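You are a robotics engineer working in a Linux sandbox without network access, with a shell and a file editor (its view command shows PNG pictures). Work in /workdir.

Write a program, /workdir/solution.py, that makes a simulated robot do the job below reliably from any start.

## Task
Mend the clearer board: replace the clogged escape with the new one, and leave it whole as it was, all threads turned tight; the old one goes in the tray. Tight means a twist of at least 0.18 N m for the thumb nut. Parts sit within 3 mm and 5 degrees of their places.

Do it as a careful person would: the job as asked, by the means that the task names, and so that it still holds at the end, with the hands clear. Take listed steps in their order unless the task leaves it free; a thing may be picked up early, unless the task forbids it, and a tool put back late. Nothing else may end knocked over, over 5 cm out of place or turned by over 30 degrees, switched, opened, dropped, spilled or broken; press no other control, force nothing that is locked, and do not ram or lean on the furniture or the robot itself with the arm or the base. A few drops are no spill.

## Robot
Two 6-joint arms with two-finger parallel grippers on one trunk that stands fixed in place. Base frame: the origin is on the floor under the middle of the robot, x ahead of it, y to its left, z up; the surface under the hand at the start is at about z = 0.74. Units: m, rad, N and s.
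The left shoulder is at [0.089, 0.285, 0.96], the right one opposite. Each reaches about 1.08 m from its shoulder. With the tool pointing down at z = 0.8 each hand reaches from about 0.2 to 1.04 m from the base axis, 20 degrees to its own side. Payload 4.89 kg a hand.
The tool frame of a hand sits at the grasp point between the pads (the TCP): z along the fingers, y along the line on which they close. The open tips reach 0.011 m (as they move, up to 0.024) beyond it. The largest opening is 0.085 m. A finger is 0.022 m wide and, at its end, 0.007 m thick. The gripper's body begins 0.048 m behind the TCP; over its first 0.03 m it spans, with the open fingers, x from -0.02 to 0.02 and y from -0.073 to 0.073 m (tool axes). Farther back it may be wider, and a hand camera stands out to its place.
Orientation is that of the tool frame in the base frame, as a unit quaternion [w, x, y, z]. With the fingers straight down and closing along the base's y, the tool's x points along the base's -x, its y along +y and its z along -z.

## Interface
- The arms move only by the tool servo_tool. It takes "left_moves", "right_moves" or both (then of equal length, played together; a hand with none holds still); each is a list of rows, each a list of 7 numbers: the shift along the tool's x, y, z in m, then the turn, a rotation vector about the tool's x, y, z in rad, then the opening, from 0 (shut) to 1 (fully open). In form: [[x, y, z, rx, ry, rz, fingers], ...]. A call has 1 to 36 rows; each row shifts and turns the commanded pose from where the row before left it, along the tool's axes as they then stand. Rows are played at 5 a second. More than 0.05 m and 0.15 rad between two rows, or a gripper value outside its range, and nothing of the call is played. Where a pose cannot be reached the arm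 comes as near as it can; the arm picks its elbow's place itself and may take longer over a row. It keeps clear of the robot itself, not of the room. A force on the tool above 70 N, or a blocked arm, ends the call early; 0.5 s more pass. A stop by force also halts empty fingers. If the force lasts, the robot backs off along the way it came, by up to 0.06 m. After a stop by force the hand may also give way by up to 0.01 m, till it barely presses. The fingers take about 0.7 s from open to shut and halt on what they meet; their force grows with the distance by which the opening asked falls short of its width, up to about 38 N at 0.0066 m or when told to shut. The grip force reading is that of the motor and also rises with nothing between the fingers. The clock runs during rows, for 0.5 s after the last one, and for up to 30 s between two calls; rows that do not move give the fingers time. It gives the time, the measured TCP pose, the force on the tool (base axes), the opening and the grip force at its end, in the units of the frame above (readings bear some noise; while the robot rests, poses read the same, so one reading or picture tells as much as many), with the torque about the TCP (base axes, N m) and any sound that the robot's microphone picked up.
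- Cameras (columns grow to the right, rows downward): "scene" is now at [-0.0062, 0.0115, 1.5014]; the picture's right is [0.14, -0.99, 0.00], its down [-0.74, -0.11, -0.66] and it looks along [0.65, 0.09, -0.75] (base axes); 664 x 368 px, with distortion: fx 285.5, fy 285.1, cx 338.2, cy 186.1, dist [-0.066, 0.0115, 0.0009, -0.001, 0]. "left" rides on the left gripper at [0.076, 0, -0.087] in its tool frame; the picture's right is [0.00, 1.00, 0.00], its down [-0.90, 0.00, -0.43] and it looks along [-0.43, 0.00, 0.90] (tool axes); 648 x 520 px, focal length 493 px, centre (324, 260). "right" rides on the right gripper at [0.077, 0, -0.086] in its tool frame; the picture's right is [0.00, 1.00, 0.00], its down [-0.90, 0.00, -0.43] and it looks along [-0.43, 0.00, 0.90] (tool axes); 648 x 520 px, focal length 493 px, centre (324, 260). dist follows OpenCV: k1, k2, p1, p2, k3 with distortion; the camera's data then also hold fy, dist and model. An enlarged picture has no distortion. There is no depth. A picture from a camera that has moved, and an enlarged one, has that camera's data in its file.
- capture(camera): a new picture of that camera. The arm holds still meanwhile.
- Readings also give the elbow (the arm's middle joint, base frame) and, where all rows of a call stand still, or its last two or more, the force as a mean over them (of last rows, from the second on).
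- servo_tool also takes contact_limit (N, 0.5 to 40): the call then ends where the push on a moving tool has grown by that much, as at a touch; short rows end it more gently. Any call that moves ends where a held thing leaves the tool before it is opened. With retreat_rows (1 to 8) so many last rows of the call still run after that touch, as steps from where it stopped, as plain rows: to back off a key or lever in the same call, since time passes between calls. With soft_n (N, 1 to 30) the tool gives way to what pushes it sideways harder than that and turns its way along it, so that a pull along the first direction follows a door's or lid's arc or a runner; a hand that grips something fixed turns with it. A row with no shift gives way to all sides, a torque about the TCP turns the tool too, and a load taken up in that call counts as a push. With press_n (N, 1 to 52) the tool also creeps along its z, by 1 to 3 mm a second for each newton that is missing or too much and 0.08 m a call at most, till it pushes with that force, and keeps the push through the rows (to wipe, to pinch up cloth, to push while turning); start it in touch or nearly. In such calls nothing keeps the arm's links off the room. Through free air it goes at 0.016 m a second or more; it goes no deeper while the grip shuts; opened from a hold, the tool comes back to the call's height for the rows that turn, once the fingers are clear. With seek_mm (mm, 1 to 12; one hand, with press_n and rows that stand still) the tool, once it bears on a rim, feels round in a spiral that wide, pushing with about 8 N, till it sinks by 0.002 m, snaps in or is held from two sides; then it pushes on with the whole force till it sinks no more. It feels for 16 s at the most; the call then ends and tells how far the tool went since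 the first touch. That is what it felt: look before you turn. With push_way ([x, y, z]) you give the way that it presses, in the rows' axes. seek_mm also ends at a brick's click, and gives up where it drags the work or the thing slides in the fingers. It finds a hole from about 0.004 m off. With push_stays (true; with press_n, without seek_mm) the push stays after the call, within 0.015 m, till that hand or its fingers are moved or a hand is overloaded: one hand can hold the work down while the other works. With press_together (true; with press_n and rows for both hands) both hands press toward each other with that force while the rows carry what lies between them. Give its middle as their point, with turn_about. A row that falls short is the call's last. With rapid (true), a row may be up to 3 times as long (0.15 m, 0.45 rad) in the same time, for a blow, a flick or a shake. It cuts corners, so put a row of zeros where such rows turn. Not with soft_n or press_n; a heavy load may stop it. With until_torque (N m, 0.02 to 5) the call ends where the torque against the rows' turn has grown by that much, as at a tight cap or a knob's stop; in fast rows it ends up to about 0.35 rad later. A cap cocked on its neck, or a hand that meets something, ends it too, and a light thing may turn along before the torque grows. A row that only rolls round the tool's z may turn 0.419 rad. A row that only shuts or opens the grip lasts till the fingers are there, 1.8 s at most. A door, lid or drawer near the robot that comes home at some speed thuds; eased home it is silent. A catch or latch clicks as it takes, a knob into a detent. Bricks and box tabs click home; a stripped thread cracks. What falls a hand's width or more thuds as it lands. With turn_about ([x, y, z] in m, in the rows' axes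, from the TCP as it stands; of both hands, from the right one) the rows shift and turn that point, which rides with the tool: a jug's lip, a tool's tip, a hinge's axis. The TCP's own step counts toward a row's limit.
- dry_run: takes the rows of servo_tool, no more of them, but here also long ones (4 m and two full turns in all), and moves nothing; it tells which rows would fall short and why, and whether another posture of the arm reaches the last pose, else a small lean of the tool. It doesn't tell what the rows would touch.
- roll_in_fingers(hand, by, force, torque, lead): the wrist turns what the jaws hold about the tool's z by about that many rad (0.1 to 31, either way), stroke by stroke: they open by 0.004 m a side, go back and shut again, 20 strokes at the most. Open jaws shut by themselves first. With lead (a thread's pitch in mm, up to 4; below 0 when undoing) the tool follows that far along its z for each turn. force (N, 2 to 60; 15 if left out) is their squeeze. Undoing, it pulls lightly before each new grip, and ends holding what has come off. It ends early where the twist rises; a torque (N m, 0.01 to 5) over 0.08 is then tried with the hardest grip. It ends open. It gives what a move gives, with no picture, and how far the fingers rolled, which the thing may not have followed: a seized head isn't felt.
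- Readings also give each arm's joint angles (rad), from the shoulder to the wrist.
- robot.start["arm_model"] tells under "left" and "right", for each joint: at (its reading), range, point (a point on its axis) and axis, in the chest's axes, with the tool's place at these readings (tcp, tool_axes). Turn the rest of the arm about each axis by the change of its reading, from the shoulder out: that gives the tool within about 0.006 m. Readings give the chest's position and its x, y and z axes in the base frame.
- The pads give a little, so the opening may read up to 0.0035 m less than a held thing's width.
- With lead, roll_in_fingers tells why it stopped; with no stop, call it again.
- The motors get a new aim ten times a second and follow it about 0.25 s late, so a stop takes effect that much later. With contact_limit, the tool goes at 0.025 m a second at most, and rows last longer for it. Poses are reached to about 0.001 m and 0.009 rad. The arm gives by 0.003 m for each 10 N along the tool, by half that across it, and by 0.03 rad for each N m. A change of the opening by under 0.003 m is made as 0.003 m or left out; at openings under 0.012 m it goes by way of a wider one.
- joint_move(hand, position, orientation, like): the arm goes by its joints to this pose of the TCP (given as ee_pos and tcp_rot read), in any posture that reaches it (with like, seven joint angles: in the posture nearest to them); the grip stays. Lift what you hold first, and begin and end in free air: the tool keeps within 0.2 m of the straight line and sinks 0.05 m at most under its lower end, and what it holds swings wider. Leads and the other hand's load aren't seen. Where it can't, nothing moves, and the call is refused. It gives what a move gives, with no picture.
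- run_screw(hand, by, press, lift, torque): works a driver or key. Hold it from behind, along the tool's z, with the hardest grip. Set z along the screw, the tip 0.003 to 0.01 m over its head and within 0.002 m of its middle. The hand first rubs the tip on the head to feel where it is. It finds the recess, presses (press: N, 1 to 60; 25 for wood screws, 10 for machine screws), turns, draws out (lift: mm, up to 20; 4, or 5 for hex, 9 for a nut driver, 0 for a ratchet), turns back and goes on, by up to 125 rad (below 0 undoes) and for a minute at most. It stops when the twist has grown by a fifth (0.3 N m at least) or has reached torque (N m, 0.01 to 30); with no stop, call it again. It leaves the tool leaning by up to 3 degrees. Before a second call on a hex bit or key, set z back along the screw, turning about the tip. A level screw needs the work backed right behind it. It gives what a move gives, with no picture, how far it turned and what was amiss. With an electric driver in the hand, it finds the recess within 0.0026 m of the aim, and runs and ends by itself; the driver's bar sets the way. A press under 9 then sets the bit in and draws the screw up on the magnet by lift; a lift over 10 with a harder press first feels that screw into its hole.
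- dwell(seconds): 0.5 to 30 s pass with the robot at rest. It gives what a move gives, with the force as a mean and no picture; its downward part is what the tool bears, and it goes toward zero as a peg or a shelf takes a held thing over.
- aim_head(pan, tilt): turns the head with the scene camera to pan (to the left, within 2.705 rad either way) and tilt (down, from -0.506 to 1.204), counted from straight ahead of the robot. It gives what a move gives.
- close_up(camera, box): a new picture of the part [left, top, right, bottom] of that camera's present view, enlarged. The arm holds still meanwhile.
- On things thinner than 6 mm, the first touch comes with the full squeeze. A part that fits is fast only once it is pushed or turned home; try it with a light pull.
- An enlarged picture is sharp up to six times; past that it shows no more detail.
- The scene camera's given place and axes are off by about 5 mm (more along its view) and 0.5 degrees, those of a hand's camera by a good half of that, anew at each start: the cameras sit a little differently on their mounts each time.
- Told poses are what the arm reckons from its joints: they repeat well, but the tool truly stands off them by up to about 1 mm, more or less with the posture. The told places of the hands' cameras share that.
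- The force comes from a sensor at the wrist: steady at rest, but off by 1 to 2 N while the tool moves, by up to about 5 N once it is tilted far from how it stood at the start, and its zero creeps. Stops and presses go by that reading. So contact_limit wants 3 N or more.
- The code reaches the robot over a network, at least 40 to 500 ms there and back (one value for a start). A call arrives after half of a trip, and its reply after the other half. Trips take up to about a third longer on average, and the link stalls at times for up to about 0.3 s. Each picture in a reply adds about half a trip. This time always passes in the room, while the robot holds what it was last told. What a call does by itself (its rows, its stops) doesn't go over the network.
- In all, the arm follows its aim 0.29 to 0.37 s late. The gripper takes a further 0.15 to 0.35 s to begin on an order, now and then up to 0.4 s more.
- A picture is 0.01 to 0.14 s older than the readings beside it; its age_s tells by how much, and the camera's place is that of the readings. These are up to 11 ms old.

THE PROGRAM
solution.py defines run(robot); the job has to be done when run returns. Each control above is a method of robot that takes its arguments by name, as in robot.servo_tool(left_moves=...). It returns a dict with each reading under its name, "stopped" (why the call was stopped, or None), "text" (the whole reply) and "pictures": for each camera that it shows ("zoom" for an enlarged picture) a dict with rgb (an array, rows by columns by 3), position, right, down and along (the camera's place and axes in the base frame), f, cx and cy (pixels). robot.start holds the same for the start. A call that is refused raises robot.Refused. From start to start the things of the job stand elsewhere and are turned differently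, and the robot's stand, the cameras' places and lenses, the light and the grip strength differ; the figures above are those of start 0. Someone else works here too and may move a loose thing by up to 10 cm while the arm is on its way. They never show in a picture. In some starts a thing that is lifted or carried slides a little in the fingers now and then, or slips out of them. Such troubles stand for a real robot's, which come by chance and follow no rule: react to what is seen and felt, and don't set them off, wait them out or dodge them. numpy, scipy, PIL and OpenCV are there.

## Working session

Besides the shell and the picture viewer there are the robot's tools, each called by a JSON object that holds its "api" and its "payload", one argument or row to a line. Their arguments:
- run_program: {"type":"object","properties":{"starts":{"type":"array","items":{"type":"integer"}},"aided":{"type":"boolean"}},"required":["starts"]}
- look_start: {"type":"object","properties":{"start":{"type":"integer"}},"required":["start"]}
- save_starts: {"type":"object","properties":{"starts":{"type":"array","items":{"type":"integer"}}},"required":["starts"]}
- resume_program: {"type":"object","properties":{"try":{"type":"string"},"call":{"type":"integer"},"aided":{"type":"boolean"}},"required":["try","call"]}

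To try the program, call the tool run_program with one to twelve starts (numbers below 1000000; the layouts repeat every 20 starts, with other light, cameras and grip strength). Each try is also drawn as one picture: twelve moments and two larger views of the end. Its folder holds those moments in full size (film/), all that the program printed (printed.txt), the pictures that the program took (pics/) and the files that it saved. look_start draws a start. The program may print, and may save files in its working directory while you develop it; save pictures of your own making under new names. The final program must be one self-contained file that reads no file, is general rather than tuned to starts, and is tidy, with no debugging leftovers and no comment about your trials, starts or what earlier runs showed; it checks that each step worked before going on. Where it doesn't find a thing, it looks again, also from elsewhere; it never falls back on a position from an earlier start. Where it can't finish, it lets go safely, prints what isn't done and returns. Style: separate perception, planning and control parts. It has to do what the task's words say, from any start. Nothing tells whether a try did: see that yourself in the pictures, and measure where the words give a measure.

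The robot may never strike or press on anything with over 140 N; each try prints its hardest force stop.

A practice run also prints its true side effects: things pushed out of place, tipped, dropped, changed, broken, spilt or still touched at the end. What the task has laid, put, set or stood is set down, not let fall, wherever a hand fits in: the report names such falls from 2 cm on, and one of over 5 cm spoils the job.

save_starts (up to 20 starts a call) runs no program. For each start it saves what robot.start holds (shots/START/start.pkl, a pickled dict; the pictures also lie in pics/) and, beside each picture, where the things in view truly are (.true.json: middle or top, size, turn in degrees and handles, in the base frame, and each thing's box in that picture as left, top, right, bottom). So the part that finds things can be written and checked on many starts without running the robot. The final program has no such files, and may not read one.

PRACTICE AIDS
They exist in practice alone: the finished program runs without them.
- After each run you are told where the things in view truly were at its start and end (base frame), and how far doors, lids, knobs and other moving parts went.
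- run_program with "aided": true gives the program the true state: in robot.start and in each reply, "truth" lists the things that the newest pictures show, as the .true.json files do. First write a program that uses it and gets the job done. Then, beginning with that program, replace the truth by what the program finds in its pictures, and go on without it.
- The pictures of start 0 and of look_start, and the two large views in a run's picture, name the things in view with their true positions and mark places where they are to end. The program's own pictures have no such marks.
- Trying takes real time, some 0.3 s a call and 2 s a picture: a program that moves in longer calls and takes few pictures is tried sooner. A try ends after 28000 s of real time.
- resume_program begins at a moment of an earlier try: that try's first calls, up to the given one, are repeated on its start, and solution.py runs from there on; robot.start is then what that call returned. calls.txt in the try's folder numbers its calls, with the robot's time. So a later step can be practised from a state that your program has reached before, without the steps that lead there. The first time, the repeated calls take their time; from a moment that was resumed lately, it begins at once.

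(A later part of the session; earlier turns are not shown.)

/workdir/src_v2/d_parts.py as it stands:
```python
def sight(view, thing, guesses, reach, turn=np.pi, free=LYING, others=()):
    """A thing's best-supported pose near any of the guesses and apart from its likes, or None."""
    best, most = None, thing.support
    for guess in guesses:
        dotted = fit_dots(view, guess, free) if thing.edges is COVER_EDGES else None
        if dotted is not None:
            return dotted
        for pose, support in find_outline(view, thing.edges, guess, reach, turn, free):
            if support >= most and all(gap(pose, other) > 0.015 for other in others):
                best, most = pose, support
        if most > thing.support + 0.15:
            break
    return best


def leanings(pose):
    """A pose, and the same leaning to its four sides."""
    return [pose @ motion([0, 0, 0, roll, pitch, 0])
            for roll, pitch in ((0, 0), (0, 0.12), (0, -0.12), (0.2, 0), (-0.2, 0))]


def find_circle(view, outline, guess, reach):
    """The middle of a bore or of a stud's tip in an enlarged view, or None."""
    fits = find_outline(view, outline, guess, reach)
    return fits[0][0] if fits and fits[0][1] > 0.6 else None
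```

```bash
cd /workdir; ls; wc -l src/*.py; cat dev/build.sh; cat dev/cfg.json; cat src/a_head.py src/b_perception.py
```

```text
dev
pics
runs
shots
solution.py
src
src_v1
src_v2
start0
   92 src/a_head.py
  252 src/b_perception.py
  103 src/c_dots.py
   49 src/d_parts.py
  206 src/e_planning.py
  219 src/f_control.py
  471 src/g_job.py
 1392 total
#!/bin/sh
cd /workdir; cat src/[a-y]_*.py > solution.py; [ "$1" = final ] || cat dev/wrap.py >> solution.py; python3 -c "exec(open('solution.py').read())" && wc -l solution.py
{"mode":"nutdrop","n":5}
"""Mend the clearer board: swap its clogged escape for the new one.

The left hand undoes both thumb nuts and lays them and the cover on the board's
floor, the right hand sets the clogged escape down in the tray, and the left
hand then fits the new escape, the cover and the nuts and turns the nuts tight.

Poses are 4 x 4 matrices in the base frame. A part's own frame lies in the
middle of its top face, with x along its length and z up. Units: m, rad, N.
"""
import cv2
import numpy as np
from numpy.linalg import inv, norm
from scipy.optimize import least_squares
from scipy.spatial import cKDTree
from scipy.spatial.transform import Rotation

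# ------------------------------------------------------------------ geometry


def frame(x=0.0, y=0.0, z=0.0, yaw=0.0):
    """A level pose."""
    return motion([x, y, z, 0.0, 0.0, yaw])


def motion(step):
    """The pose given by a shift and a rotation vector."""
    pose = np.eye(4)
    pose[:3, :3] = Rotation.from_rotvec(step[3:]).as_matrix()
    pose[:3, 3] = step[:3]
    return pose


def step_of(pose):
    """The shift and the rotation vector of a pose."""
    return np.r_[pose[:3, 3], Rotation.from_matrix(pose[:3, :3]).as_rotvec()]


def apply(pose, points):
    return np.asarray(points) @ pose[:3, :3].T + pose[:3, 3]


def wrap(angle, period=2 * np.pi):
    return (angle + period / 2) % period - period / 2


def yaw_of(pose):
    return np.arctan2(-pose[0, 1], pose[1, 1])


def tilt_of(pose):
    return np.arccos(min(1.0, abs(pose[2, 2])))


def levelled(pose, z=None):
    return frame(*pose[:2, 3], pose[2, 3] if z is None else z, yaw_of(pose))


def raised(pose, by):
    return frame(z=by) @ pose


def gap(first, second):
    """The level distance between two poses."""
    return norm(first[:2, 3] - second[:2, 3])


def pitched(angle):
    """A turn that tips z toward x."""
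    return motion([0, 0, 0, 0, angle, 0])


NUT_HEIGHT, HEAD_HEIGHT = 0.015, 0.010
NUT_RADIUS, BOSS_RADIUS = 0.013, 0.008


def head_middle(tilt):
    """How high the middle of a tilted nut's head lies over what the nut rests on."""
    return max(NUT_RADIUS * np.sin(tilt) + HEAD_HEIGHT / 2 * abs(np.cos(tilt)),
               BOSS_RADIUS * np.sin(tilt) + (NUT_HEIGHT - HEAD_HEIGHT / 2) * np.cos(tilt))


def tipped(tilt):
    """The pose of a nut that is tipped toward x, in the frame that it would have if it stood upright there."""
    return frame(z=head_middle(tilt) - NUT_HEIGHT) @ pitched(tilt) @ frame(z=HEAD_HEIGHT / 2)


def untipped(pose):
    """The reverse: that frame, and the nut's tilt."""
    tilt = np.arccos(np.clip(pose[2, 2], -1, 1))
    return frame(*pose[:3, 3], np.arctan2(pose[1, 2], pose[0, 2])) @ pitched(tilt) @ inv(tipped(tilt)), tilt


# ---------------------------------------------------------------- perception


class View:
    """A picture with the pose and the lens of its camera."""

    def __init__(self, picture, mount=np.eye(4)):
        axes = np.column_stack([picture[key] for key in ("right", "down", "along")])
        self.told = motion(np.r_[picture["position"], Rotation.from_matrix(axes).as_rotvec()])
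        self.pose = self.told @ mount
        self.rgb = np.asarray(picture["rgb"], np.float32)
        self.size = np.array(self.rgb.shape[1::-1])
        self.focal = np.array([picture["f"], picture.get("fy") or picture["f"]])
        self.centre = np.array([picture["cx"], picture["cy"]]) - 0.5
        self.dist = picture.get("dist")

    @property
    def eye(self):
        return self.pose[:3, 3]

    def project(self, points, pose=None):
        """The pixels of points in the base frame."""
        local = apply(inv(self.pose if pose is None else pose), points)
        ray = np.clip(local[..., :2] / np.maximum(local[..., 2:], 1e-3), -3, 3)
        if self.dist is not None:
            k1, k2, p1, p2, k3 = self.dist
            x, y = ray[..., :1], ray[..., 1:]
            r2 = x * x + y * y
            ray = ray * (1 + r2 * (k1 + r2 * (k2 + r2 * k3)) + 2 * (p1 * y + p2 * x)) + r2 * [p2, p1]
        return ray * self.focal + self.centre

    def shows(self, pixels):
        return np.all((pixels > 2) & (pixels < self.size - 3), axis=-1)

    def scale(self, point):
        """Pixels per metre at a point."""
        return self.focal[0] / max(apply(inv(self.pose), point)[2], 0.02)

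    def smoothed(self, blur):
        return cv2.GaussianBlur(self.rgb, (0, 0), blur)


def sample(image, pixels):
    return cv2.remap(image, pixels.astype(np.float32), None, cv2.INTER_CUBIC, borderMode=cv2.BORDER_REPLICATE)


def gradients(image):
    return [cv2.Sobel(image, cv2.CV_32F, *axis, scale=1 / 8) for axis in ((1, 0), (0, 1))]


class Outline:
    """The edges of a flat thing as points with tangents, in the thing's own frame. They are given in mm."""

    def __init__(self, lines, cell, slack, period, depth=0.0):
        self.cell = cell        # the step of the coarse search
        self.slack = slack      # how far a true edge may lie off
        self.period = period    # the turn after which it looks the same; 0 if round
        points, tangents, groups = [], [], []
        for group, line in lines:
            line = np.c_[line, np.full(len(line), -depth)][:, :3] / 1000
            for start, end in zip(line, line[1:]):
                length = norm(end - start)
                count = max(1, round(length / (2 * cell)))
                for share in (np.arange(count) + 0.5) / count:
                    points.append(start + share * (end - start))
                    tangents.append((end - start) / length)
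                    groups.append(group)
        self.points, self.tangents, self.groups = map(np.array, (points, tangents, groups))
        self.radius = norm(self.points, axis=1).max()

    def seen_from(self, eye):
        """The points, tangents and groups of the edges that show from a place in the thing's frame."""
        return self.points, self.tangents, self.groups

    def attitudes(self, turn, cell):
        """The ways in which it may lie on a plane."""
        turn = min(turn, self.period / 2)
        return [frame(yaw=yaw) for yaw in np.linspace(-turn, turn, 2 * int(turn * self.radius / cell / 2) + 1)]

    def cast(self, attitude, eye):
        """Its points and their tangents, as cast from an eye onto the plane that it lies on."""
        points, tangents, _ = self.seen_from(apply(inv(attitude), eye))
        rays = apply(attitude, [points, points + 1e-4 * tangents]) - eye
        starts, ends = (eye - rays * eye[2] / rays[..., 2:])[..., :2]
        return starts, (ends - starts) * 1e4


class NutOutline(Outline):
    """The edges of a thumb nut, a round head on a narrower boss, whichever way it lies."""

    def __init__(self):
        def ring(radius, depth, half=np.pi, sides=60):
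            return np.c_[arc(0, 0, radius, -half, half, sides), np.full(sides + 1, -depth)]

        flanks = [(group, [(0, side * radius, -top), (0, side * radius, -bottom)])
                  for group, radius, top, bottom in ((0, 13, 1, 10), (1, 8, 10, 15)) for side in (1, -1)]
        super().__init__([(0, ring(12.45, 0)), (0, ring(13, 10)), (1, ring(3.35, 0, sides=30)),
                          (1, ring(8, 10, np.pi / 2, 18)), (1, ring(8, 15, np.pi / 2, 18)),
                          (1, ring(4.1, 15, sides=30)), *flanks], 0.0006, 0.0004, 0)

    def seen_from(self, eye):
        way = np.array([norm(eye[:2]), 0, eye[2]]) / norm(eye)
        rays = self.points[:, None] + np.arange(0.0005, 0.02, 0.001)[:, None] * way
        radius, depth = norm(rays[..., :2], axis=2), -rays[..., 2]
        inside = (depth > 0) & (depth < NUT_HEIGHT) & (radius < np.where(depth < HEAD_HEIGHT, 0.0127, 0.0078))
        shown, turn = ~inside.any(1), frame(yaw=np.arctan2(eye[1], eye[0]))
        return apply(turn, self.points[shown]), apply(turn, self.tangents[shown]), self.groups[shown]

    def attitudes(self, turn, cell):
        return [frame(yaw=yaw) @ tipped(tilt) for tilt in np.linspace(0, np.pi, 9)
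                for yaw in np.linspace(0, 2 * np.pi, max(1, round(16 * np.sin(tilt))), endpoint=False)]


def arc(x, y, radius, start=0.0, end=2 * np.pi, sides=36):
    angles = np.linspace(start, end, sides + 1)
    return np.c_[x + radius * np.cos(angles), y + radius * np.sin(angles)]


def mirrored(*lines):
    """Lines of one quadrant, repeated in all four."""
    return [(group, np.asarray(line) * [sx, sy])
            for group, line in lines for sx in (1, -1) for sy in (1, -1)]


BOARD_EDGES = Outline(mirrored((0, [(0, 115), (230, 115), (230, 0)]),
                               (1, [(0, 95), (210, 95), (210, 0)])), 0.003, 0.002, np.pi)
TRAY_EDGES = Outline(mirrored((0, [(0, 59), (104, 59)]), (1, [(114, 49), (114, 0)]),
                              (1, arc(104, 49, 10, 0, np.pi / 2, 2))), 0.002, 0.0015, np.pi)
ESCAPE_EDGES = Outline(mirrored((0, [(0, 26), (85, 26), (85, 4.5)]),
                                (0, [(0, 23), (14.2, 23)]), (0, [(20, 23), (58, 23)]),
                                (0, [(64, 23), (82, 23), (82, 7)]),
                                (1, [(14.2, 23), (36, 4.5)]), (1, [(18.9, 23), (40.1, 4.5)]),
                                (1, [(58.3, 23), (79.2, 4.5)]), (1, [(63, 23), (82, 6.3)]),
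                                (2, arc(50, 0, 7.2, 0, np.pi, 12)),
                                (2, arc(50, 0, 3.6, 0, np.pi, 10))), 0.001, 0.0003, np.pi, depth=0.8)
COVER_EDGES = Outline(mirrored((0, [(0, 26), (85, 26), (85, 0)]),
                               (1, arc(50, 0, 3.9, 0, np.pi, 10))), 0.001, 0.0003, np.pi)
NUT_EDGES = NutOutline()
BORE_EDGES = Outline([(0, arc(0, 0, 3.35, sides=60))], 0.0002, 0.00016, 0)
STUD_EDGES = Outline([(0, arc(0, 0, 2.0, sides=48))], 0.00012, 0.0001, 0)


def edge_field(flat, seen):
    """Per pixel, the doubled direction of the colour gradient, faded where it is no more than grain."""
    gx, gy = gradients(flat)
    xx, yy, xy = (gx * gx).sum(2), (gy * gy).sum(2), (gx * gy).sum(2)
    grain = np.median((xx + yy)[seen]) + 0.1
    return np.dstack([xx - yy, 2 * xy]) * (seen / (xx + yy + 3 * grain))[..., None].astype(np.float32)


def template(points, tangents, cell, half):
    """Edges on a plane as a square of doubled normal directions."""
    column, row = (np.round(points / cell).astype(int) + half).T
    angle, weight = 2 * np.arctan2(tangents[:, 1], tangents[:, 0]), norm(tangents, axis=1, keepdims=True)
    square = np.zeros((2 * half + 1, 2 * half + 1, 2), np.float32)
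    np.add.at(square, (row, column), -np.c_[np.cos(angle), np.sin(angle)] * weight / weight.sum())
    return square


def candidates(view, outline, plane, reach, turn, count, allowed):
    """Likely poses of an outline on a plane, within reach and turn of that plane's pose, with their scores."""
    cell = max(outline.cell, 0.6 / view.scale(plane[:3, 3]))
    eye, attitudes = apply(inv(plane), view.eye), outline.attitudes(turn, cell)
    casts = [outline.cast(attitude, eye) for attitude in attitudes]
    side = int(max(np.abs(points).max() for points, _ in casts) / cell) + 2
    half = int(reach / cell) + side
    x, y = np.meshgrid(*[np.arange(-half, half + 1) * cell] * 2)
    points = apply(plane, np.dstack([x, y, 0 * x]))
    pixels = view.project(points)
    seen = view.shows(pixels)
    if not seen.any():
        return []
    flat = sample(view.smoothed(max(0.5, 0.5 * cell * view.scale(plane[:3, 3]))), pixels)
    field = cv2.GaussianBlur(edge_field(flat, seen), (0, 0), 0.7)
    scores = np.array([cv2.matchTemplate(field, template(*cast, cell, side), cv2.TM_CCORR) for cast in casts])
    best, found = scores.max(0), []
    if allowed is not None:
        best *= allowed(points[side:-side, side:-side])
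    while len(found) < count and best.max() > 0.1:
        row, column = np.unravel_index(best.argmax(), best.shape)
        spot = np.array([column, row]) + side - half
        found.append((plane @ frame(*spot * cell) @ attitudes[scores[:, row, column].argmax()], best.max()))
        cv2.circle(best, (int(column), int(row)), max(3, int(reach / cell / 15)), 0, -1)
    return found


class EdgeProbe:
    """Looks across an outline's points for edges, in units of the outline's slack."""

    def __init__(self, view, slack, pose):
        self.view = view
        self.unit = max(1.0, slack * view.scale(pose[:3, 3]))
        self.image = view.smoothed(0.55 * self.unit)
        self.grain = self.unit * np.median(norm(np.dstack(gradients(self.image))[::3, ::3], axis=2))

    def __call__(self, pose, points, tangents, span):
        """Per point: its pixel, its normal, the way to the likeliest edge, and whether there is one."""
        pixels = self.view.project(apply(pose, points))
        along = self.view.project(apply(pose, points + 1e-4 * tangents)) - pixels
        along *= self.unit / (norm(along, axis=1, keepdims=True) + 1e-9)
        normal = along[:, ::-1] * [1, -1]
        ways = np.arange(-span - 1, span + 1.01, 0.5)
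        line = pixels[:, None] + ways[:, None] * normal[:, None]
        before, middle, after = (sample(self.image, line + shift * along[:, None]) for shift in (-1, 0, 1))
        profile = (before + middle + after) / 3
        slope = norm(profile[:, 2:] - profile[:, :-2], axis=2)
        low, peak, high, ways = slope[:, :-2], slope[:, 1:-1], slope[:, 2:], ways[2:-2]
        sideways = norm(after - before, axis=2)[:, 2:-2] / 2
        is_edge = (peak >= low) & (peak > high) & (peak > 1.6 * self.grain + 0.3) & (peak > 1.5 * sideways)
        strength = is_edge * np.sqrt(peak) * np.exp(-(ways / span) ** 2)
        pick = np.arange(len(pixels)), strength.argmax(1)
        bend = np.maximum(2 * peak[pick] - low[pick] - high[pick], 1e-9)
        way = ways[pick[1]] + 0.25 * (high[pick] - low[pick]) / bend
        return pixels, normal, way, (strength[pick] > 0) & self.view.shows(pixels)


LYING, FREE = (0, 1, 5), (0, 1, 2, 3, 4, 5)


def fit_outline(view, outline, pose, free):
    """Pull an outline onto the picture's edges. Gives its pose and the share of it that is borne out."""
    axes = outline.slack * np.diag([1, 1, 1, *[1 / outline.radius] * 3])[list(free)]
    probe = EdgeProbe(view, outline.slack, pose)

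    def moved(values):
        return frame(*pose[:3, 3]) @ motion(values @ axes) @ frame(*-pose[:3, 3]) @ pose

    def misfit(values):
        shift = view.project(apply(moved(values), points)) - pixels
        return np.r_[((shift * normal).sum(1) / probe.unit ** 2 - way)[found], 0.1 * values]

    for span in (5, 5, 4, 3, 2, 2):
        points, tangents, groups = outline.seen_from(apply(inv(pose), view.eye))
        pixels, normal, way, found = probe(pose, points, tangents, span)
        if found.sum() < 12:
            return pose, 0.0
        pose = moved(least_squares(misfit, np.zeros(len(axes)), loss="cauchy", f_scale=span / 4, max_nfev=10).x)
    pixels, _, way, found = probe(pose, points, tangents, 1.5)
    borne, shown = found & (np.abs(way) < 1), view.shows(pixels)
    return pose, min(borne[group].sum() / max(shown[group].sum(), 0.6 * group.sum())
                     for group in (groups == g for g in set(groups)))


def find_outline(view, outline, planes, reach, turn=np.pi, free=LYING, count=4, allowed=None):
    """The fits of an outline near some poses, each with its support, the best first."""
    def best_first(scored):
        return sorted(scored, key=lambda pair: -pair[1])

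    found = best_first(pair for plane in planes for pair in candidates(view, outline, plane, reach, turn, count, allowed))
    return best_first(fit_outline(view, outline, pose, free) for pose, _ in found[:3 * count])
```

```bash
cd /workdir; cat src/c_dots.py src/d_parts.py src/e_planning.py
```

```text
def dark_spots(rgb, radius):
    """The middles of small, round, dark spots of about that radius, in pixels."""
    grey = np.log(rgb.mean(2) + 8)
    blob = cv2.GaussianBlur(grey, (0, 0), 1.06 * radius) - cv2.GaussianBlur(grey, (0, 0), 0.62 * radius)
    peak = (blob == cv2.dilate(blob, np.ones((5, 5), np.uint8))) & (blob > 0.035)
    rim = int(radius) + 2
    peak[:rim] = peak[-rim:] = peak[:, :rim] = peak[:, -rim:] = False
    v, u = np.nonzero(peak)
    gu, gv = (blob[v, u + 1] - blob[v, u - 1]) / 2, (blob[v + 1, u] - blob[v - 1, u]) / 2
    uu = blob[v, u + 1] + blob[v, u - 1] - 2 * blob[v, u]
    vv = blob[v + 1, u] + blob[v - 1, u] - 2 * blob[v, u]
    uv = (blob[v + 1, u + 1] + blob[v - 1, u - 1] - blob[v + 1, u - 1] - blob[v - 1, u + 1]) / 4
    det = uu * vv - uv ** 2
    round_ = det > 0.17 * (uu + vv) ** 2
    det = np.where(round_, det, 1)
    return np.c_[u - (vv * gu - uv * gv) / det, v - (uu * gv - uv * gu) / det][round_]


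def square_grid(spots):
    """The largest square grid among the spots: whole-numbered cells and their pixels."""
    best = np.zeros((0, 2), int), np.zeros((0, 2))
    if len(spots) < 30:
        return best
    near = spots[cKDTree(spots).query(spots, 5)[1][:, 1:]] - spots[:, None]
    near = np.take_along_axis(near, np.argsort(np.arctan2(near[..., 1], near[..., 0]))[..., None], 1)
    a, b = (near[:, 0] - near[:, 2]) / 2, (near[:, 1] - near[:, 3]) / 2
    area = a[:, 0] * b[:, 1] - a[:, 1] * b[:, 0]
    skew = norm(near[:, 0] + near[:, 2], axis=1) + norm(near[:, 1] + near[:, 3], axis=1)
    seeds = np.argsort(skew / np.sqrt(np.maximum(area, 1e-6)))[:8]
    for seed in seeds[area[seeds] > 9]:
        to_grid = inv(np.r_[np.c_[a[seed], b[seed], spots[seed]], [[0, 0, 1]]])
        for reach, slack in ((2.3, 0.2), (4, 0.2), (7, 0.2), (12, 0.2), (20, 0.2), (40, 0.12), (40, 0.12)):
            cells = cv2.perspectiveTransform(spots[None], to_grid)[0]
            fits = (np.abs(cells - np.round(cells)).max(1) < slack) & (norm(cells, axis=1) < reach)
            to_grid = cv2.findHomography(spots[fits], np.round(cells[fits]))[0] if fits.sum() >= 8 else None
            if to_grid is None:
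                break
        else:
            if fits.sum() > len(best[0]):
                best = np.round(cells[fits]).astype(int), spots[fits]
    return best


def perforated(cells):
    """Which cells of the cover's 5 mm grid hold a perforation."""
    i, j = np.abs(cells).T
    return (i >= 2) & (i <= 16) & (j <= 4) & ~((np.abs(i - 10) <= 1) & (j <= 1))


def cover_dots(view, guess):
    """The cover's perforations as points in its own frame and as pixels, or None."""
    cells, pixels = square_grid(dark_spots(view.rgb, 0.00125 * view.scale(guess[:3, 3])))
    options = [grid + [i, j] for grid in (cells * [1, -1], cells[:, ::-1])
               for i in range(-16, 17) for j in range(-4, 5)]
    counts = np.array([perforated(option).sum() for option in options])
    if counts.max() < 70 or np.sort(counts)[-2] > counts.max() - 3:
        return None
    cells = options[counts.argmax()]
    points, pixels = np.pad(0.005 * cells, ((0, 0), (0, 1)))[perforated(cells)], pixels[perforated(cells)]
    expected = view.project(apply(guess, points))
    if ((expected - expected.mean(0)) * (pixels - pixels.mean(0))).sum() < 0:
        points = -points
    return points, pixels


def fit_dots(view, guess, free=FREE):
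    """The cover's pose from its perforations, or None."""
    dots = cover_dots(view, guess)
    if dots is None:
        return None
    pose = guess
    for axes in (LYING, free):
        spread = np.eye(6)[list(axes)]
        fit = least_squares(lambda v: (view.project(apply(pose @ motion(v @ spread), dots[0])) - dots[1]).ravel(),
                            np.zeros(len(axes)), loss="soft_l1", f_scale=0.5)
        pose = pose @ motion(fit.x @ spread)
    return pose if np.median(np.abs(fit.fun)) < 1.0 else None


def fit_offset(tools, views):
    """The fixed shift in the base frame between a camera's told places and its tool's."""
    rows = np.concatenate([np.c_[np.eye(3), view.told[:3, :3]] for view in views])
    gaps = np.concatenate([(view.told - tool)[:3, 3] for tool, view in zip(tools, views)])
    return np.linalg.lstsq(rows, gaps, rcond=None)[0][:3]


def fit_mount(sightings, cover):
    """How a hand's camera really sits, and the cover's pose, from several views of its perforations."""
    doubt = np.array([0.003] * 3 + [0.005] * 3 + [0.05, 0.05, 0.002, 0.3])

    def unpack(values):
        values = values * doubt
        return motion(values[:6]), cover @ frame(*values[6:])

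    def misfit(values):
        mount, pose = unpack(values)
        return np.concatenate([(view.project(apply(pose, points), view.told @ mount) - pixels).ravel()
                               for view, points, pixels in sightings] + [values])

    fit = least_squares(misfit, np.zeros(10), loss="soft_l1", f_scale=1.0)
    return *unpack(fit.x), np.sqrt(np.mean(fit.fun[:-10] ** 2))


def sight(view, thing, planes, reach, turn=np.pi, free=LYING, allowed=None):
    """A thing's best-supported pose near any of some poses, or None. A nut is given as if it stood upright."""
    dotted = fit_dots(view, planes[0], free) if thing.edges is COVER_EDGES else None
    if dotted is not None:
        return dotted
    fits = find_outline(view, thing.edges, planes, reach, turn, FREE if thing.round else free, allowed=allowed)
    if not fits or fits[0][1] < thing.support:
        return None
    return untipped(fits[0][0])[0] if thing.round else fits[0][0]


def apart(view, points, poses):
    """Which points do not show at the same place in a picture as any of some poses."""
    clear = np.ones(points.shape[:-1], bool)
    for pose in poses:
        clear &= norm(view.project(points) - view.project(pose[:3, 3]), axis=-1) > 0.015 * view.scale(pose[:3, 3])
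    return clear


def leanings(pose):
    """A pose, and the same leaning to its four sides."""
    return [pose @ motion([0, 0, 0, roll, pitch, 0])
            for roll, pitch in ((0, 0), (0, 0.12), (0, -0.12), (0.2, 0), (-0.2, 0))]


def find_circle(view, outline, guess, reach):
    """The middle of a bore or of a stud's tip in an enlarged view, or None."""
    fits = find_outline(view, outline, [guess], reach)
    return frame(*fits[0][0][:3, 3], yaw_of(guess)) if fits and fits[0][1] > 0.6 else None


def nut_between(views, guess):
    """A nut's upright frame and its tilt from two enlarged views, or None unless they agree."""
    planes = [raised(guess, up) for up in (0, -0.005, 0.005)]
    fits = [find_outline(view, NUT_EDGES, planes, 0.012, free=FREE)[:1] for view in views]
    if not all(fit and fit[0][1] > 0.55 for fit in fits):
        return None
    poses = [fit[0][0] for fit in fits]
    ways = [apply(pose, [0, 0, -HEAD_HEIGHT / 2]) - view.eye for pose, view in zip(poses, views)]
    across = [np.eye(3) - np.outer(way, way) / (way @ way) for way in ways]
    middle = inv(sum(across)) @ sum(a @ view.eye for a, view in zip(across, views))
    if norm(across[0] @ (middle - views[0].eye)) > 0.001 or poses[0][:3, 2] @ poses[1][:3, 2] < 0.96:
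        return None
    pose = np.eye(4)
    pose[:3, 2] = (poses[0] + poses[1])[:3, 2] / norm((poses[0] + poses[1])[:3, 2])
    pose[:3, 3] = middle + pose[:3, 2] * HEAD_HEIGHT / 2
    return untipped(pose)


# ------------------------------------------------------------------ planning

TABLE = 0.74
FLOOR = TABLE + 0.014           # the board's floor, on which the escape lies
FRAME_TOP = FLOOR + 0.010
COVER_TOP = FLOOR + 0.018
STUD_TOP = FLOOR + 0.028
HANDLE_TOP = FLOOR + 0.033
TRAY_FLOOR = TABLE + 0.004
TRAY_RIM = TABLE + 0.032
OVER_STUDS = STUD_TOP + 0.009   # the underside of a carried part: clear, yet low enough for a slip
OVER_RIMS = TRAY_RIM + 0.008
HOVER = 0.84                    # the empty hand passes over all that lies on the board
CRUISE = 1.05                   # ... and over all that stands on the table
SURFACES = (FLOOR, COVER_TOP, TABLE, STUD_TOP - 0.003, FRAME_TOP, TABLE + 0.006)
THREAD_START = STUD_TOP - 0.004
STUD_SPAN = 0.1
LEAD = 0.001 / (2 * np.pi)      # the thread's advance per radian
DOWN = np.diag([-1.0, 1.0, -1.0, 1.0])
TIPS = 0.024                    # how far the fingers reach beyond the tool's frame
STAND = frame(0.165, 0.05, NUT_HEIGHT)      # where on the board a tipped nut is stood up
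LEAN = np.pi / 3                # how far the hand leans over the board's end for that


class Thing:
    """Something to be found: its edges, how much of them must show, and where it was last seen."""

    def __init__(self, name, edges, support, height):
        self.name, self.edges, self.support, self.height = name, edges, support, height
        self.round = not edges.period
        self.pose = None
        self.fallen = False

    def stances(self, pose, reach):
        """The planes to look for it on, and how far on each, where it is not known how it lies."""
        return [levelled(pose, TABLE + self.height)], reach


class Part(Thing):
    """A thing to be handled, with the way to grasp it and its place of rest on the board."""

    def __init__(self, name, edges, support, height, width, squeeze, grasp, rest, sight_line):
        super().__init__(name, edges, support, height)
        self.width, self.squeeze = width, squeeze
        self.nominal = self.grasp = grasp @ DOWN    # the tool's pose in the part's frame
        self.rest = raised(rest, height)            # its pose in the board's frame when laid aside
        self.sight_line = sight_line                # how far ahead and aside it is held to show a stud
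        self.threaded = False

    def stances(self, pose, reach):
        level = [levelled(pose, surface + self.height) for surface in SURFACES]
        return [lean for plane in level for lean in (leanings(plane) if reach < 0.1 else [plane])], reach


class Nut(Part):
    """A thumb nut. Its pose is always upright; tilt tells how far it is really tipped toward that pose's x."""

    def __init__(self, name, along):
        super().__init__(name, NUT_EDGES, 0.68, NUT_HEIGHT, width=0.0255, squeeze=0.0,
                         grasp=frame(z=0.012), rest=frame(along, -0.062), sight_line=(0.03, 0.045))
        self.tilt = 0.0

    @property
    def upright(self):
        return self.tilt < 0.15

    @property
    def on_side(self):
        return np.sin(self.tilt) > 0.15

    def stances(self, pose, reach):
        shifts = np.linspace(-2 / 3, 2 / 3, 3) * reach
        return [frame(x, y) @ levelled(pose, surface + self.height)
                for surface in SURFACES[:3] for x in shifts for y in shifts], reach / 3


def make_escape(name, support):
    return Part(name, ESCAPE_EDGES, support, height=0.016, width=0.052, squeeze=0.047,
                grasp=frame(z=0.007), rest=frame(-0.11, 0.045), sight_line=(0.01, 0))


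def make_cover():
    return Part("cover", COVER_EDGES, 0.7, height=0.002, width=0.012, squeeze=0.0,
                grasp=frame(z=0.027, yaw=np.pi / 2), rest=frame(0.11, 0.06), sight_line=(0.035, 0))


def turned_for(part, pose, heading):
    """Among a symmetric part's equal poses, the one whose grasp points nearest to a heading."""
    turn = heading - yaw_of(pose @ part.grasp)
    return pose @ frame(yaw=turn if part.round else turn - wrap(turn, np.pi))


def viewpoint(target, height, heading, aside=0.0):
    """The tool's pose that shows a target clear of the fingers."""
    return frame(*target[:3, 3], heading) @ frame(0.045 - 0.36 * height, aside, height) @ DOWN


def search_spots(board, last):
    """Places to look from above: the last known one, then the nearest along the table."""
    spots = [frame(x, y) @ board for x in (-0.08, 0.08) for y in np.arange(-3, 4) * 0.15]
    return [last] + sorted(spots, key=lambda spot: gap(spot, last))[:7]


def calibration_poses(cover, heading):
    """Views of the cover that shift, turn and lean enough to tell how a camera is mounted."""
    middle = frame(*cover[:3, 3], heading)
    steps = ([0, 0.06, 0.15, 0, 0, 0], [0, -0.06, 0.15, 0, 0, 0], [0, 0, 0.08, 0, 0, 1.2],
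             [0, 0, 0.08, 0, 0, -1.2], [0, -0.027, 0.075, 0.35, 0, 0], [0, 0.027, 0.075, -0.35, 0, 0],
             [-0.027, 0, 0.075, 0, -0.35, 0], [0.02, 0, 0.06, 0, 0, 0])
    return [middle @ motion(step) @ DOWN for step in steps]


def empty_route(start, target, shoulder):
    """Up, across and down; a long way leads over everything, within the arm's reach."""
    height = max(start[2, 3], target[2, 3], CRUISE if gap(start, target) > 0.25 else HOVER)
    route = [raised(pose, height - pose[2, 3]) for pose in (start, target)]
    for pose in route if height >= CRUISE else ():
        out = pose[:2, 3] - shoulder
        pose[:2, 3] = shoulder + out * min(1.0, 0.85 / norm(out))
    return route + [target]


def studs_of(board):
    return [board @ frame(along, 0, STUD_TOP - FLOOR) for along in (STUD_SPAN / 2, -STUD_SPAN / 2)]


def board_from(left_stud, right_stud):
    """The board's pose: the middle of its floor, with x toward the left stud."""
    a, b = left_stud[:2, 3], right_stud[:2, 3]
    return frame(*(a + b) / 2, FLOOR, np.arctan2(*(a - b)[::-1]))


def board_like(pose):
    """The board's pose from that of something that lies along it, about its middle."""
    return frame(*pose[:2, 3], FLOOR, np.pi / 2 + wrap(yaw_of(pose) - np.pi / 2, np.pi))


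def within(pose, points, half_length, half_width):
    """Which points lie over a rectangle round a pose."""
    return np.all(np.abs(apply(inv(pose), points)[..., :2]) < [half_length, half_width], axis=-1)


def on_board(board, pose):
    return within(board, pose[:3, 3], 0.21, 0.095)


def in_tray(tray, escape):
    corners = apply(escape, [[x, y, 0] for x in (0.085, -0.085) for y in (0.026, -0.026)])
    return within(tray, corners, 0.112, 0.057).all() and corners[:, 2].max() < TRAY_RIM - 0.005


def clearance(board, pose):
    """How high the underside of a carried part passes over a place."""
    return OVER_STUDS if on_board(board, pose) else OVER_RIMS


def ground(board, nut, points):
    """How high the whole board, and a nut beside or on it, stand at some points."""
    blocks = [(board, 0.23, 0.115, FRAME_TOP), (board, 0.21, 0.095, FLOOR), (board, 0.085, 0.026, COVER_TOP),
              (board, 0.006, 0.024, HANDLE_TOP), *[(stud, 0.003, 0.003, STUD_TOP) for stud in studs_of(board)],
              (nut, NUT_RADIUS, NUT_RADIUS, nut[2, 3])]
    heights = np.full(len(points), TABLE)
    for pose, half_length, half_width, top in blocks:
        heights[within(pose, points, half_length, half_width)] = top
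    return heights


def nut_grasp(board, nut, other, heading):
    """The tool's pose round a loose nut's rim: where the fingers get deepest, as near a heading as may be."""
    middle = nut.pose[2, 3] - NUT_HEIGHT + head_middle(nut.tilt)
    fingers = [(x, side * y, 0) for x in np.linspace(-0.012, 0.012, 7)
               for y in np.linspace(0.014, 0.028, 5) for side in (1, -1)]

    def tips(yaw):
        under = ground(board, other.pose, apply(frame(*nut.pose[:3, 3], yaw), fingers))
        return max(middle - 0.007, under.max() + 0.0015)

    turns = [wrap(yaw_of(nut.pose) - heading, np.pi)] if nut.on_side else sorted(np.arange(-6, 6) * 0.26, key=abs)
    yaw = min(heading + np.array(turns), key=tips)
    return frame(*nut.pose[:2, 3], tips(yaw) + TIPS, yaw) @ DOWN


def righting(nut, yaw):
    """The tool's poses round a tipped nut on the floor, before and after turning it up by a right angle at most."""
    tilt = max(nut.tilt - np.pi / 2, 0.0)
    before, after = (frame(*nut.pose[:2, 3], FLOOR + head_middle(angle), yaw) for angle in (nut.tilt, tilt))
    inward = 0.0035     # the nut's middle lies so far behind the tips, whose lower corners just clear the floor
    across = (head_middle(nut.tilt) - 0.001 - inward * np.cos(LEAN)) / np.sin(LEAN) - 0.011
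    tool = DOWN @ frame(-across, 0, inward - TIPS)
    return before @ pitched(LEAN) @ tool, after @ pitched(LEAN - nut.tilt + tilt) @ tool


def loaded_route(board, part, start, target):
    """A carried part's poses from over its start to over its target; it leaves and enters by the board's ends."""
    def over(pose):
        return levelled(pose, clearance(board, pose) + part.height)

    if on_board(board, start) == on_board(board, target):
        return [over(start), over(target)]
    inner, outer = (start, target) if on_board(board, start) else (target, start)
    side = np.sign((inv(board) @ outer)[0, 3])
    gates = [frame(*(board @ frame(side * along))[:3, 3], yaw_of(inner)) for along in (0.15, 0.3)]
    route = [over(pose) for pose in (inner, *gates, outer)]
    return route if inner is start else route[::-1]
```

```bash
cd /workdir; cat src/f_control.py
```

```text
# ------------------------------------------------------------------- control


class Setback(Exception):
    """A step went wrong in a way that another attempt may put right."""


class Unfinished(Exception):
    """The job cannot be completed."""


def zoomed(robot, camera, view, point, half):
    """An enlarged picture that reaches half to either side of a point."""
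    wide = np.clip(half * view.scale(point), view.size[0] / 12, view.size[0] / 2)
    corner = wide * view.size / view.size[0]
    middle = np.clip(view.project(point), corner, view.size - corner)
    box = [int(round(v)) for v in (*(middle - corner), *(middle + corner))]
    return robot.close_up(camera=camera, box=box)["pictures"]["zoom"]


class Head:
    """The scene camera."""

    def __init__(self, robot):
        self.robot = robot

    def search(self, thing, allowed=None):
        """The likeliest rough pose of a thing anywhere on the table, or None."""
        best, most = None, 0.45
        for pan in (0.0, -0.45, 0.45):
            self.robot.aim_head(pan=pan, tilt=0.88)
            whole = View(self.robot.capture(camera="scene")["pictures"]["scene"])
            table, tried = frame(0.6, 0, TABLE + thing.height), []
            for rough, support in find_outline(whole, thing.edges, [table], 0.65, count=8, allowed=allowed):
                if support < 0.3 or any(gap(rough, other) < 0.04 for other in tried):
                    continue
                tried.append(rough)
                near = View(zoomed(self.robot, "scene", whole, rough[:3, 3], 2.2 * thing.edges.radius))
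                for pose, support in find_outline(near, thing.edges, [rough], 0.05, allowed=allowed):
                    if support > most:
                        best, most = pose, support
                if most > 0.8:
                    return best
        return best


class Hand:
    """One arm with its gripper and camera."""

    FULL = 0.085
    SWING = 2.85    # how far the wrist is turned either way

    def __init__(self, robot, side):
        self.robot, self.side = robot, side
        self.sign = 1 if side == "left" else -1
        self.mount = np.eye(4)      # the camera's true pose in its told one
        self.level = np.zeros(3)    # added to the camera's told places
        self.offset = np.zeros(3)   # added to the tool's told places
        self.load = None
        self.idle = np.zeros(2)     # the upward force and the twist that the empty hand reads
        self.read(robot.start)
        self.aim, self.opening = self.pose, min(self.width, self.FULL)
        self.picture = robot.start["pictures"][side]
        self.camera = inv(self.pose) @ View(self.picture).told
        self.shoulder = np.array(robot.start["arm_model"][side]["point"][0][:2])
        self.home = frame(0.5, 0.6 * self.sign, CRUISE) @ DOWN

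    def read(self, reply):
        w, x, y, z = reply[self.side + "_tcp_rot"]
        told = motion(np.r_[reply[self.side + "_ee_pos"], Rotation.from_quat([x, y, z, w]).as_rotvec()])
        self.pose = frame(*self.offset) @ told
        self.width = reply[self.side + "_grip_width"]
        self.strain = np.array([reply[self.side + "_ft_force"][2], reply[self.side + "_ft_torque"][2]])
        joints = self.sign * np.array(reply[self.side + "_joint angles"])
        self.wound = joints[-1]     # grows as the tool turns anticlockwise, seen from above
        self.bearing = joints[0]

    @property
    def heading(self):
        """The tool's yaw, counted on past half a turn."""
        rough = self.wound - self.bearing
        return rough + wrap(yaw_of(self.aim) - rough)

    @property
    def pull(self):
        return self.idle[0] - self.strain[0]

    @property
    def twist(self):
        return self.strain[1] - self.idle[1]

    def adjust(self, mount, offset, rise):
        """Take on a calibration, so that the tool's and the camera's places agree with each other and the table."""
        shift = frame(*offset + [0, 0, rise])
        self.mount = mount
        self.level[2] += rise
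        self.offset += shift[:3, 3]
        self.pose, self.aim = shift @ self.pose, shift @ self.aim

    def play(self, steps, **options):
        """Play steps of the tool. Tells whether they were cut short."""
        for first in range(0, len(steps), 36):
            part = steps[first:first + 36]
            rows = [[*map(float, step), self.opening / self.FULL] for step in part]
            reply = self.robot.servo_tool(**{self.side + "_moves": rows}, **options)
            self.read(reply)
            if reply["stopped"] or "press_n" in options:
                self.aim = self.pose
                return bool(reply["stopped"])
            for step in part:
                self.aim = self.aim @ motion(step)
        return False

    def steps_through(self, poses, pace, turn):
        """Steps in straight lines through poses; the tool never turns by way of the back."""
        steps, start, heading = [], self.aim, self.heading
        for end in poses:
            swing = yaw_of(end) - heading
            if abs(wrap(swing)) < 0.1:
                swing = wrap(swing)
            upright = frame(yaw=-heading) @ start
            lean = step_of(inv(upright) @ frame(yaw=-yaw_of(end)) @ end)[3:]
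            shift = end[:3, 3] - start[:3, 3]
            count = int(max(norm(shift) / pace, (abs(swing) + norm(lean)) / turn)) + 1
            origin = start[:3, 3]
            for share in np.arange(1, count + 1) / count:
                pose = frame(yaw=heading + share * swing) @ upright @ motion(np.r_[0, 0, 0, share * lean])
                pose[:3, 3] = origin + share * shift
                steps.append(step_of(inv(start) @ pose))
                start = pose
            steps.append(np.zeros(6))
            heading += swing
        return steps

    def move(self, *poses, pace=0.045, exact=True):
        """Go through poses in free air."""
        stopped = self.play(self.steps_through(poses, pace, 0.14))
        self.check_load()
        miss = step_of(inv(self.aim) @ self.pose)
        small = norm(miss[:3]) < 0.002 and norm(miss[3:]) < 0.02
        self.aim = self.aim @ motion(0.3 * miss) if small else self.pose
        if stopped or (exact and norm(self.pose[:3, 3] - poses[-1][:3, 3]) > 0.01):
            raise Setback(f"the {self.side} hand did not get where it was sent")

    def travel(self, target, exact=True):
        self.move(*empty_route(self.aim, target, self.shoulder), exact=exact)

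    def go_home(self):
        if norm(self.pose[:3, 3] - self.home[:3, 3]) > 0.02:
            self.play(self.steps_through(empty_route(self.aim, self.home, self.shoulder), 0.045, 0.14))

    def rise(self, by):
        self.move(raised(self.aim, by), pace=0.01)

    def feel_to(self, target, limit=4.0, pace=0.002):
        """Go slowly toward a pose. Tells whether something was touched on the way."""
        touched = self.play(self.steps_through([target], pace, 0.05), contact_limit=limit)
        self.check_load()
        return touched

    def roll(self, angle, lead=0.0, pace=0.41, **options):
        """Turn about the tool's axis, anticlockwise from above, rising by lead for each radian."""
        count = int(abs(angle) / pace) + 1
        stopped = self.play([np.array([0, 0, -lead, 0, 0, -1]) * angle / count] * count, **options)
        self.check_load()
        return stopped

    def nudge(self, up):
        """A short step up or down, and time to settle."""
        self.play([np.array([0, 0, -up, 0, 0, 0])] + [np.zeros(6)] * 2)
        self.check_load()

    def wind(self, wound, height):
        """Turn the empty hand's wrist to an angle, and set its height anew."""
        angle = wound - self.wound
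        count = int(abs(angle) / 0.41) + 1
        self.play([np.array([0, 0, self.pose[2, 3] - height, 0, 0, -angle]) / count] * count)
        self.aim = self.pose

    def set_fingers(self, opening):
        if opening != self.opening:
            self.opening = opening
            self.play([np.zeros(6)])

    def close_on(self, part):
        self.idle = self.strain
        self.set_fingers(part.squeeze)
        self.load = part
        self.check_load()

    def let_go(self):
        part, self.load = self.load, None
        part.grasp, part.threaded = part.nominal, False
        self.set_fingers(min(max(part.width, self.width) + 0.012, self.FULL))

    def put_down(self):
        """Lower what is held until it bears, wherever that is, and let go."""
        if self.width > self.opening + 0.002:
            self.play(self.steps_through([raised(self.aim, -0.06)], 0.002, 0.05), contact_limit=4.0)
        self.let_go()

    def check_load(self):
        part = self.load
        if part is not None and abs(self.width - part.width) > 0.003:
            part.pose, part.fallen = self.pose @ inv(part.grasp), True
            self.put_down()
            raise Setback(f"the {part.name} is not between the fingers as it should be")

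    def look(self, point=None, half=None):
        """A view from the hand's camera, enlarged round a point if one is given."""
        if point is None:
            picture = self.robot.capture(camera=self.side)["pictures"][self.side]
        else:
            expected = View(self.picture)
            expected.pose = self.pose @ self.camera @ self.mount
            picture = zoomed(self.robot, self.side, expected, point, half)
        return View({**picture, "position": picture["position"] + self.level}, self.mount)
```

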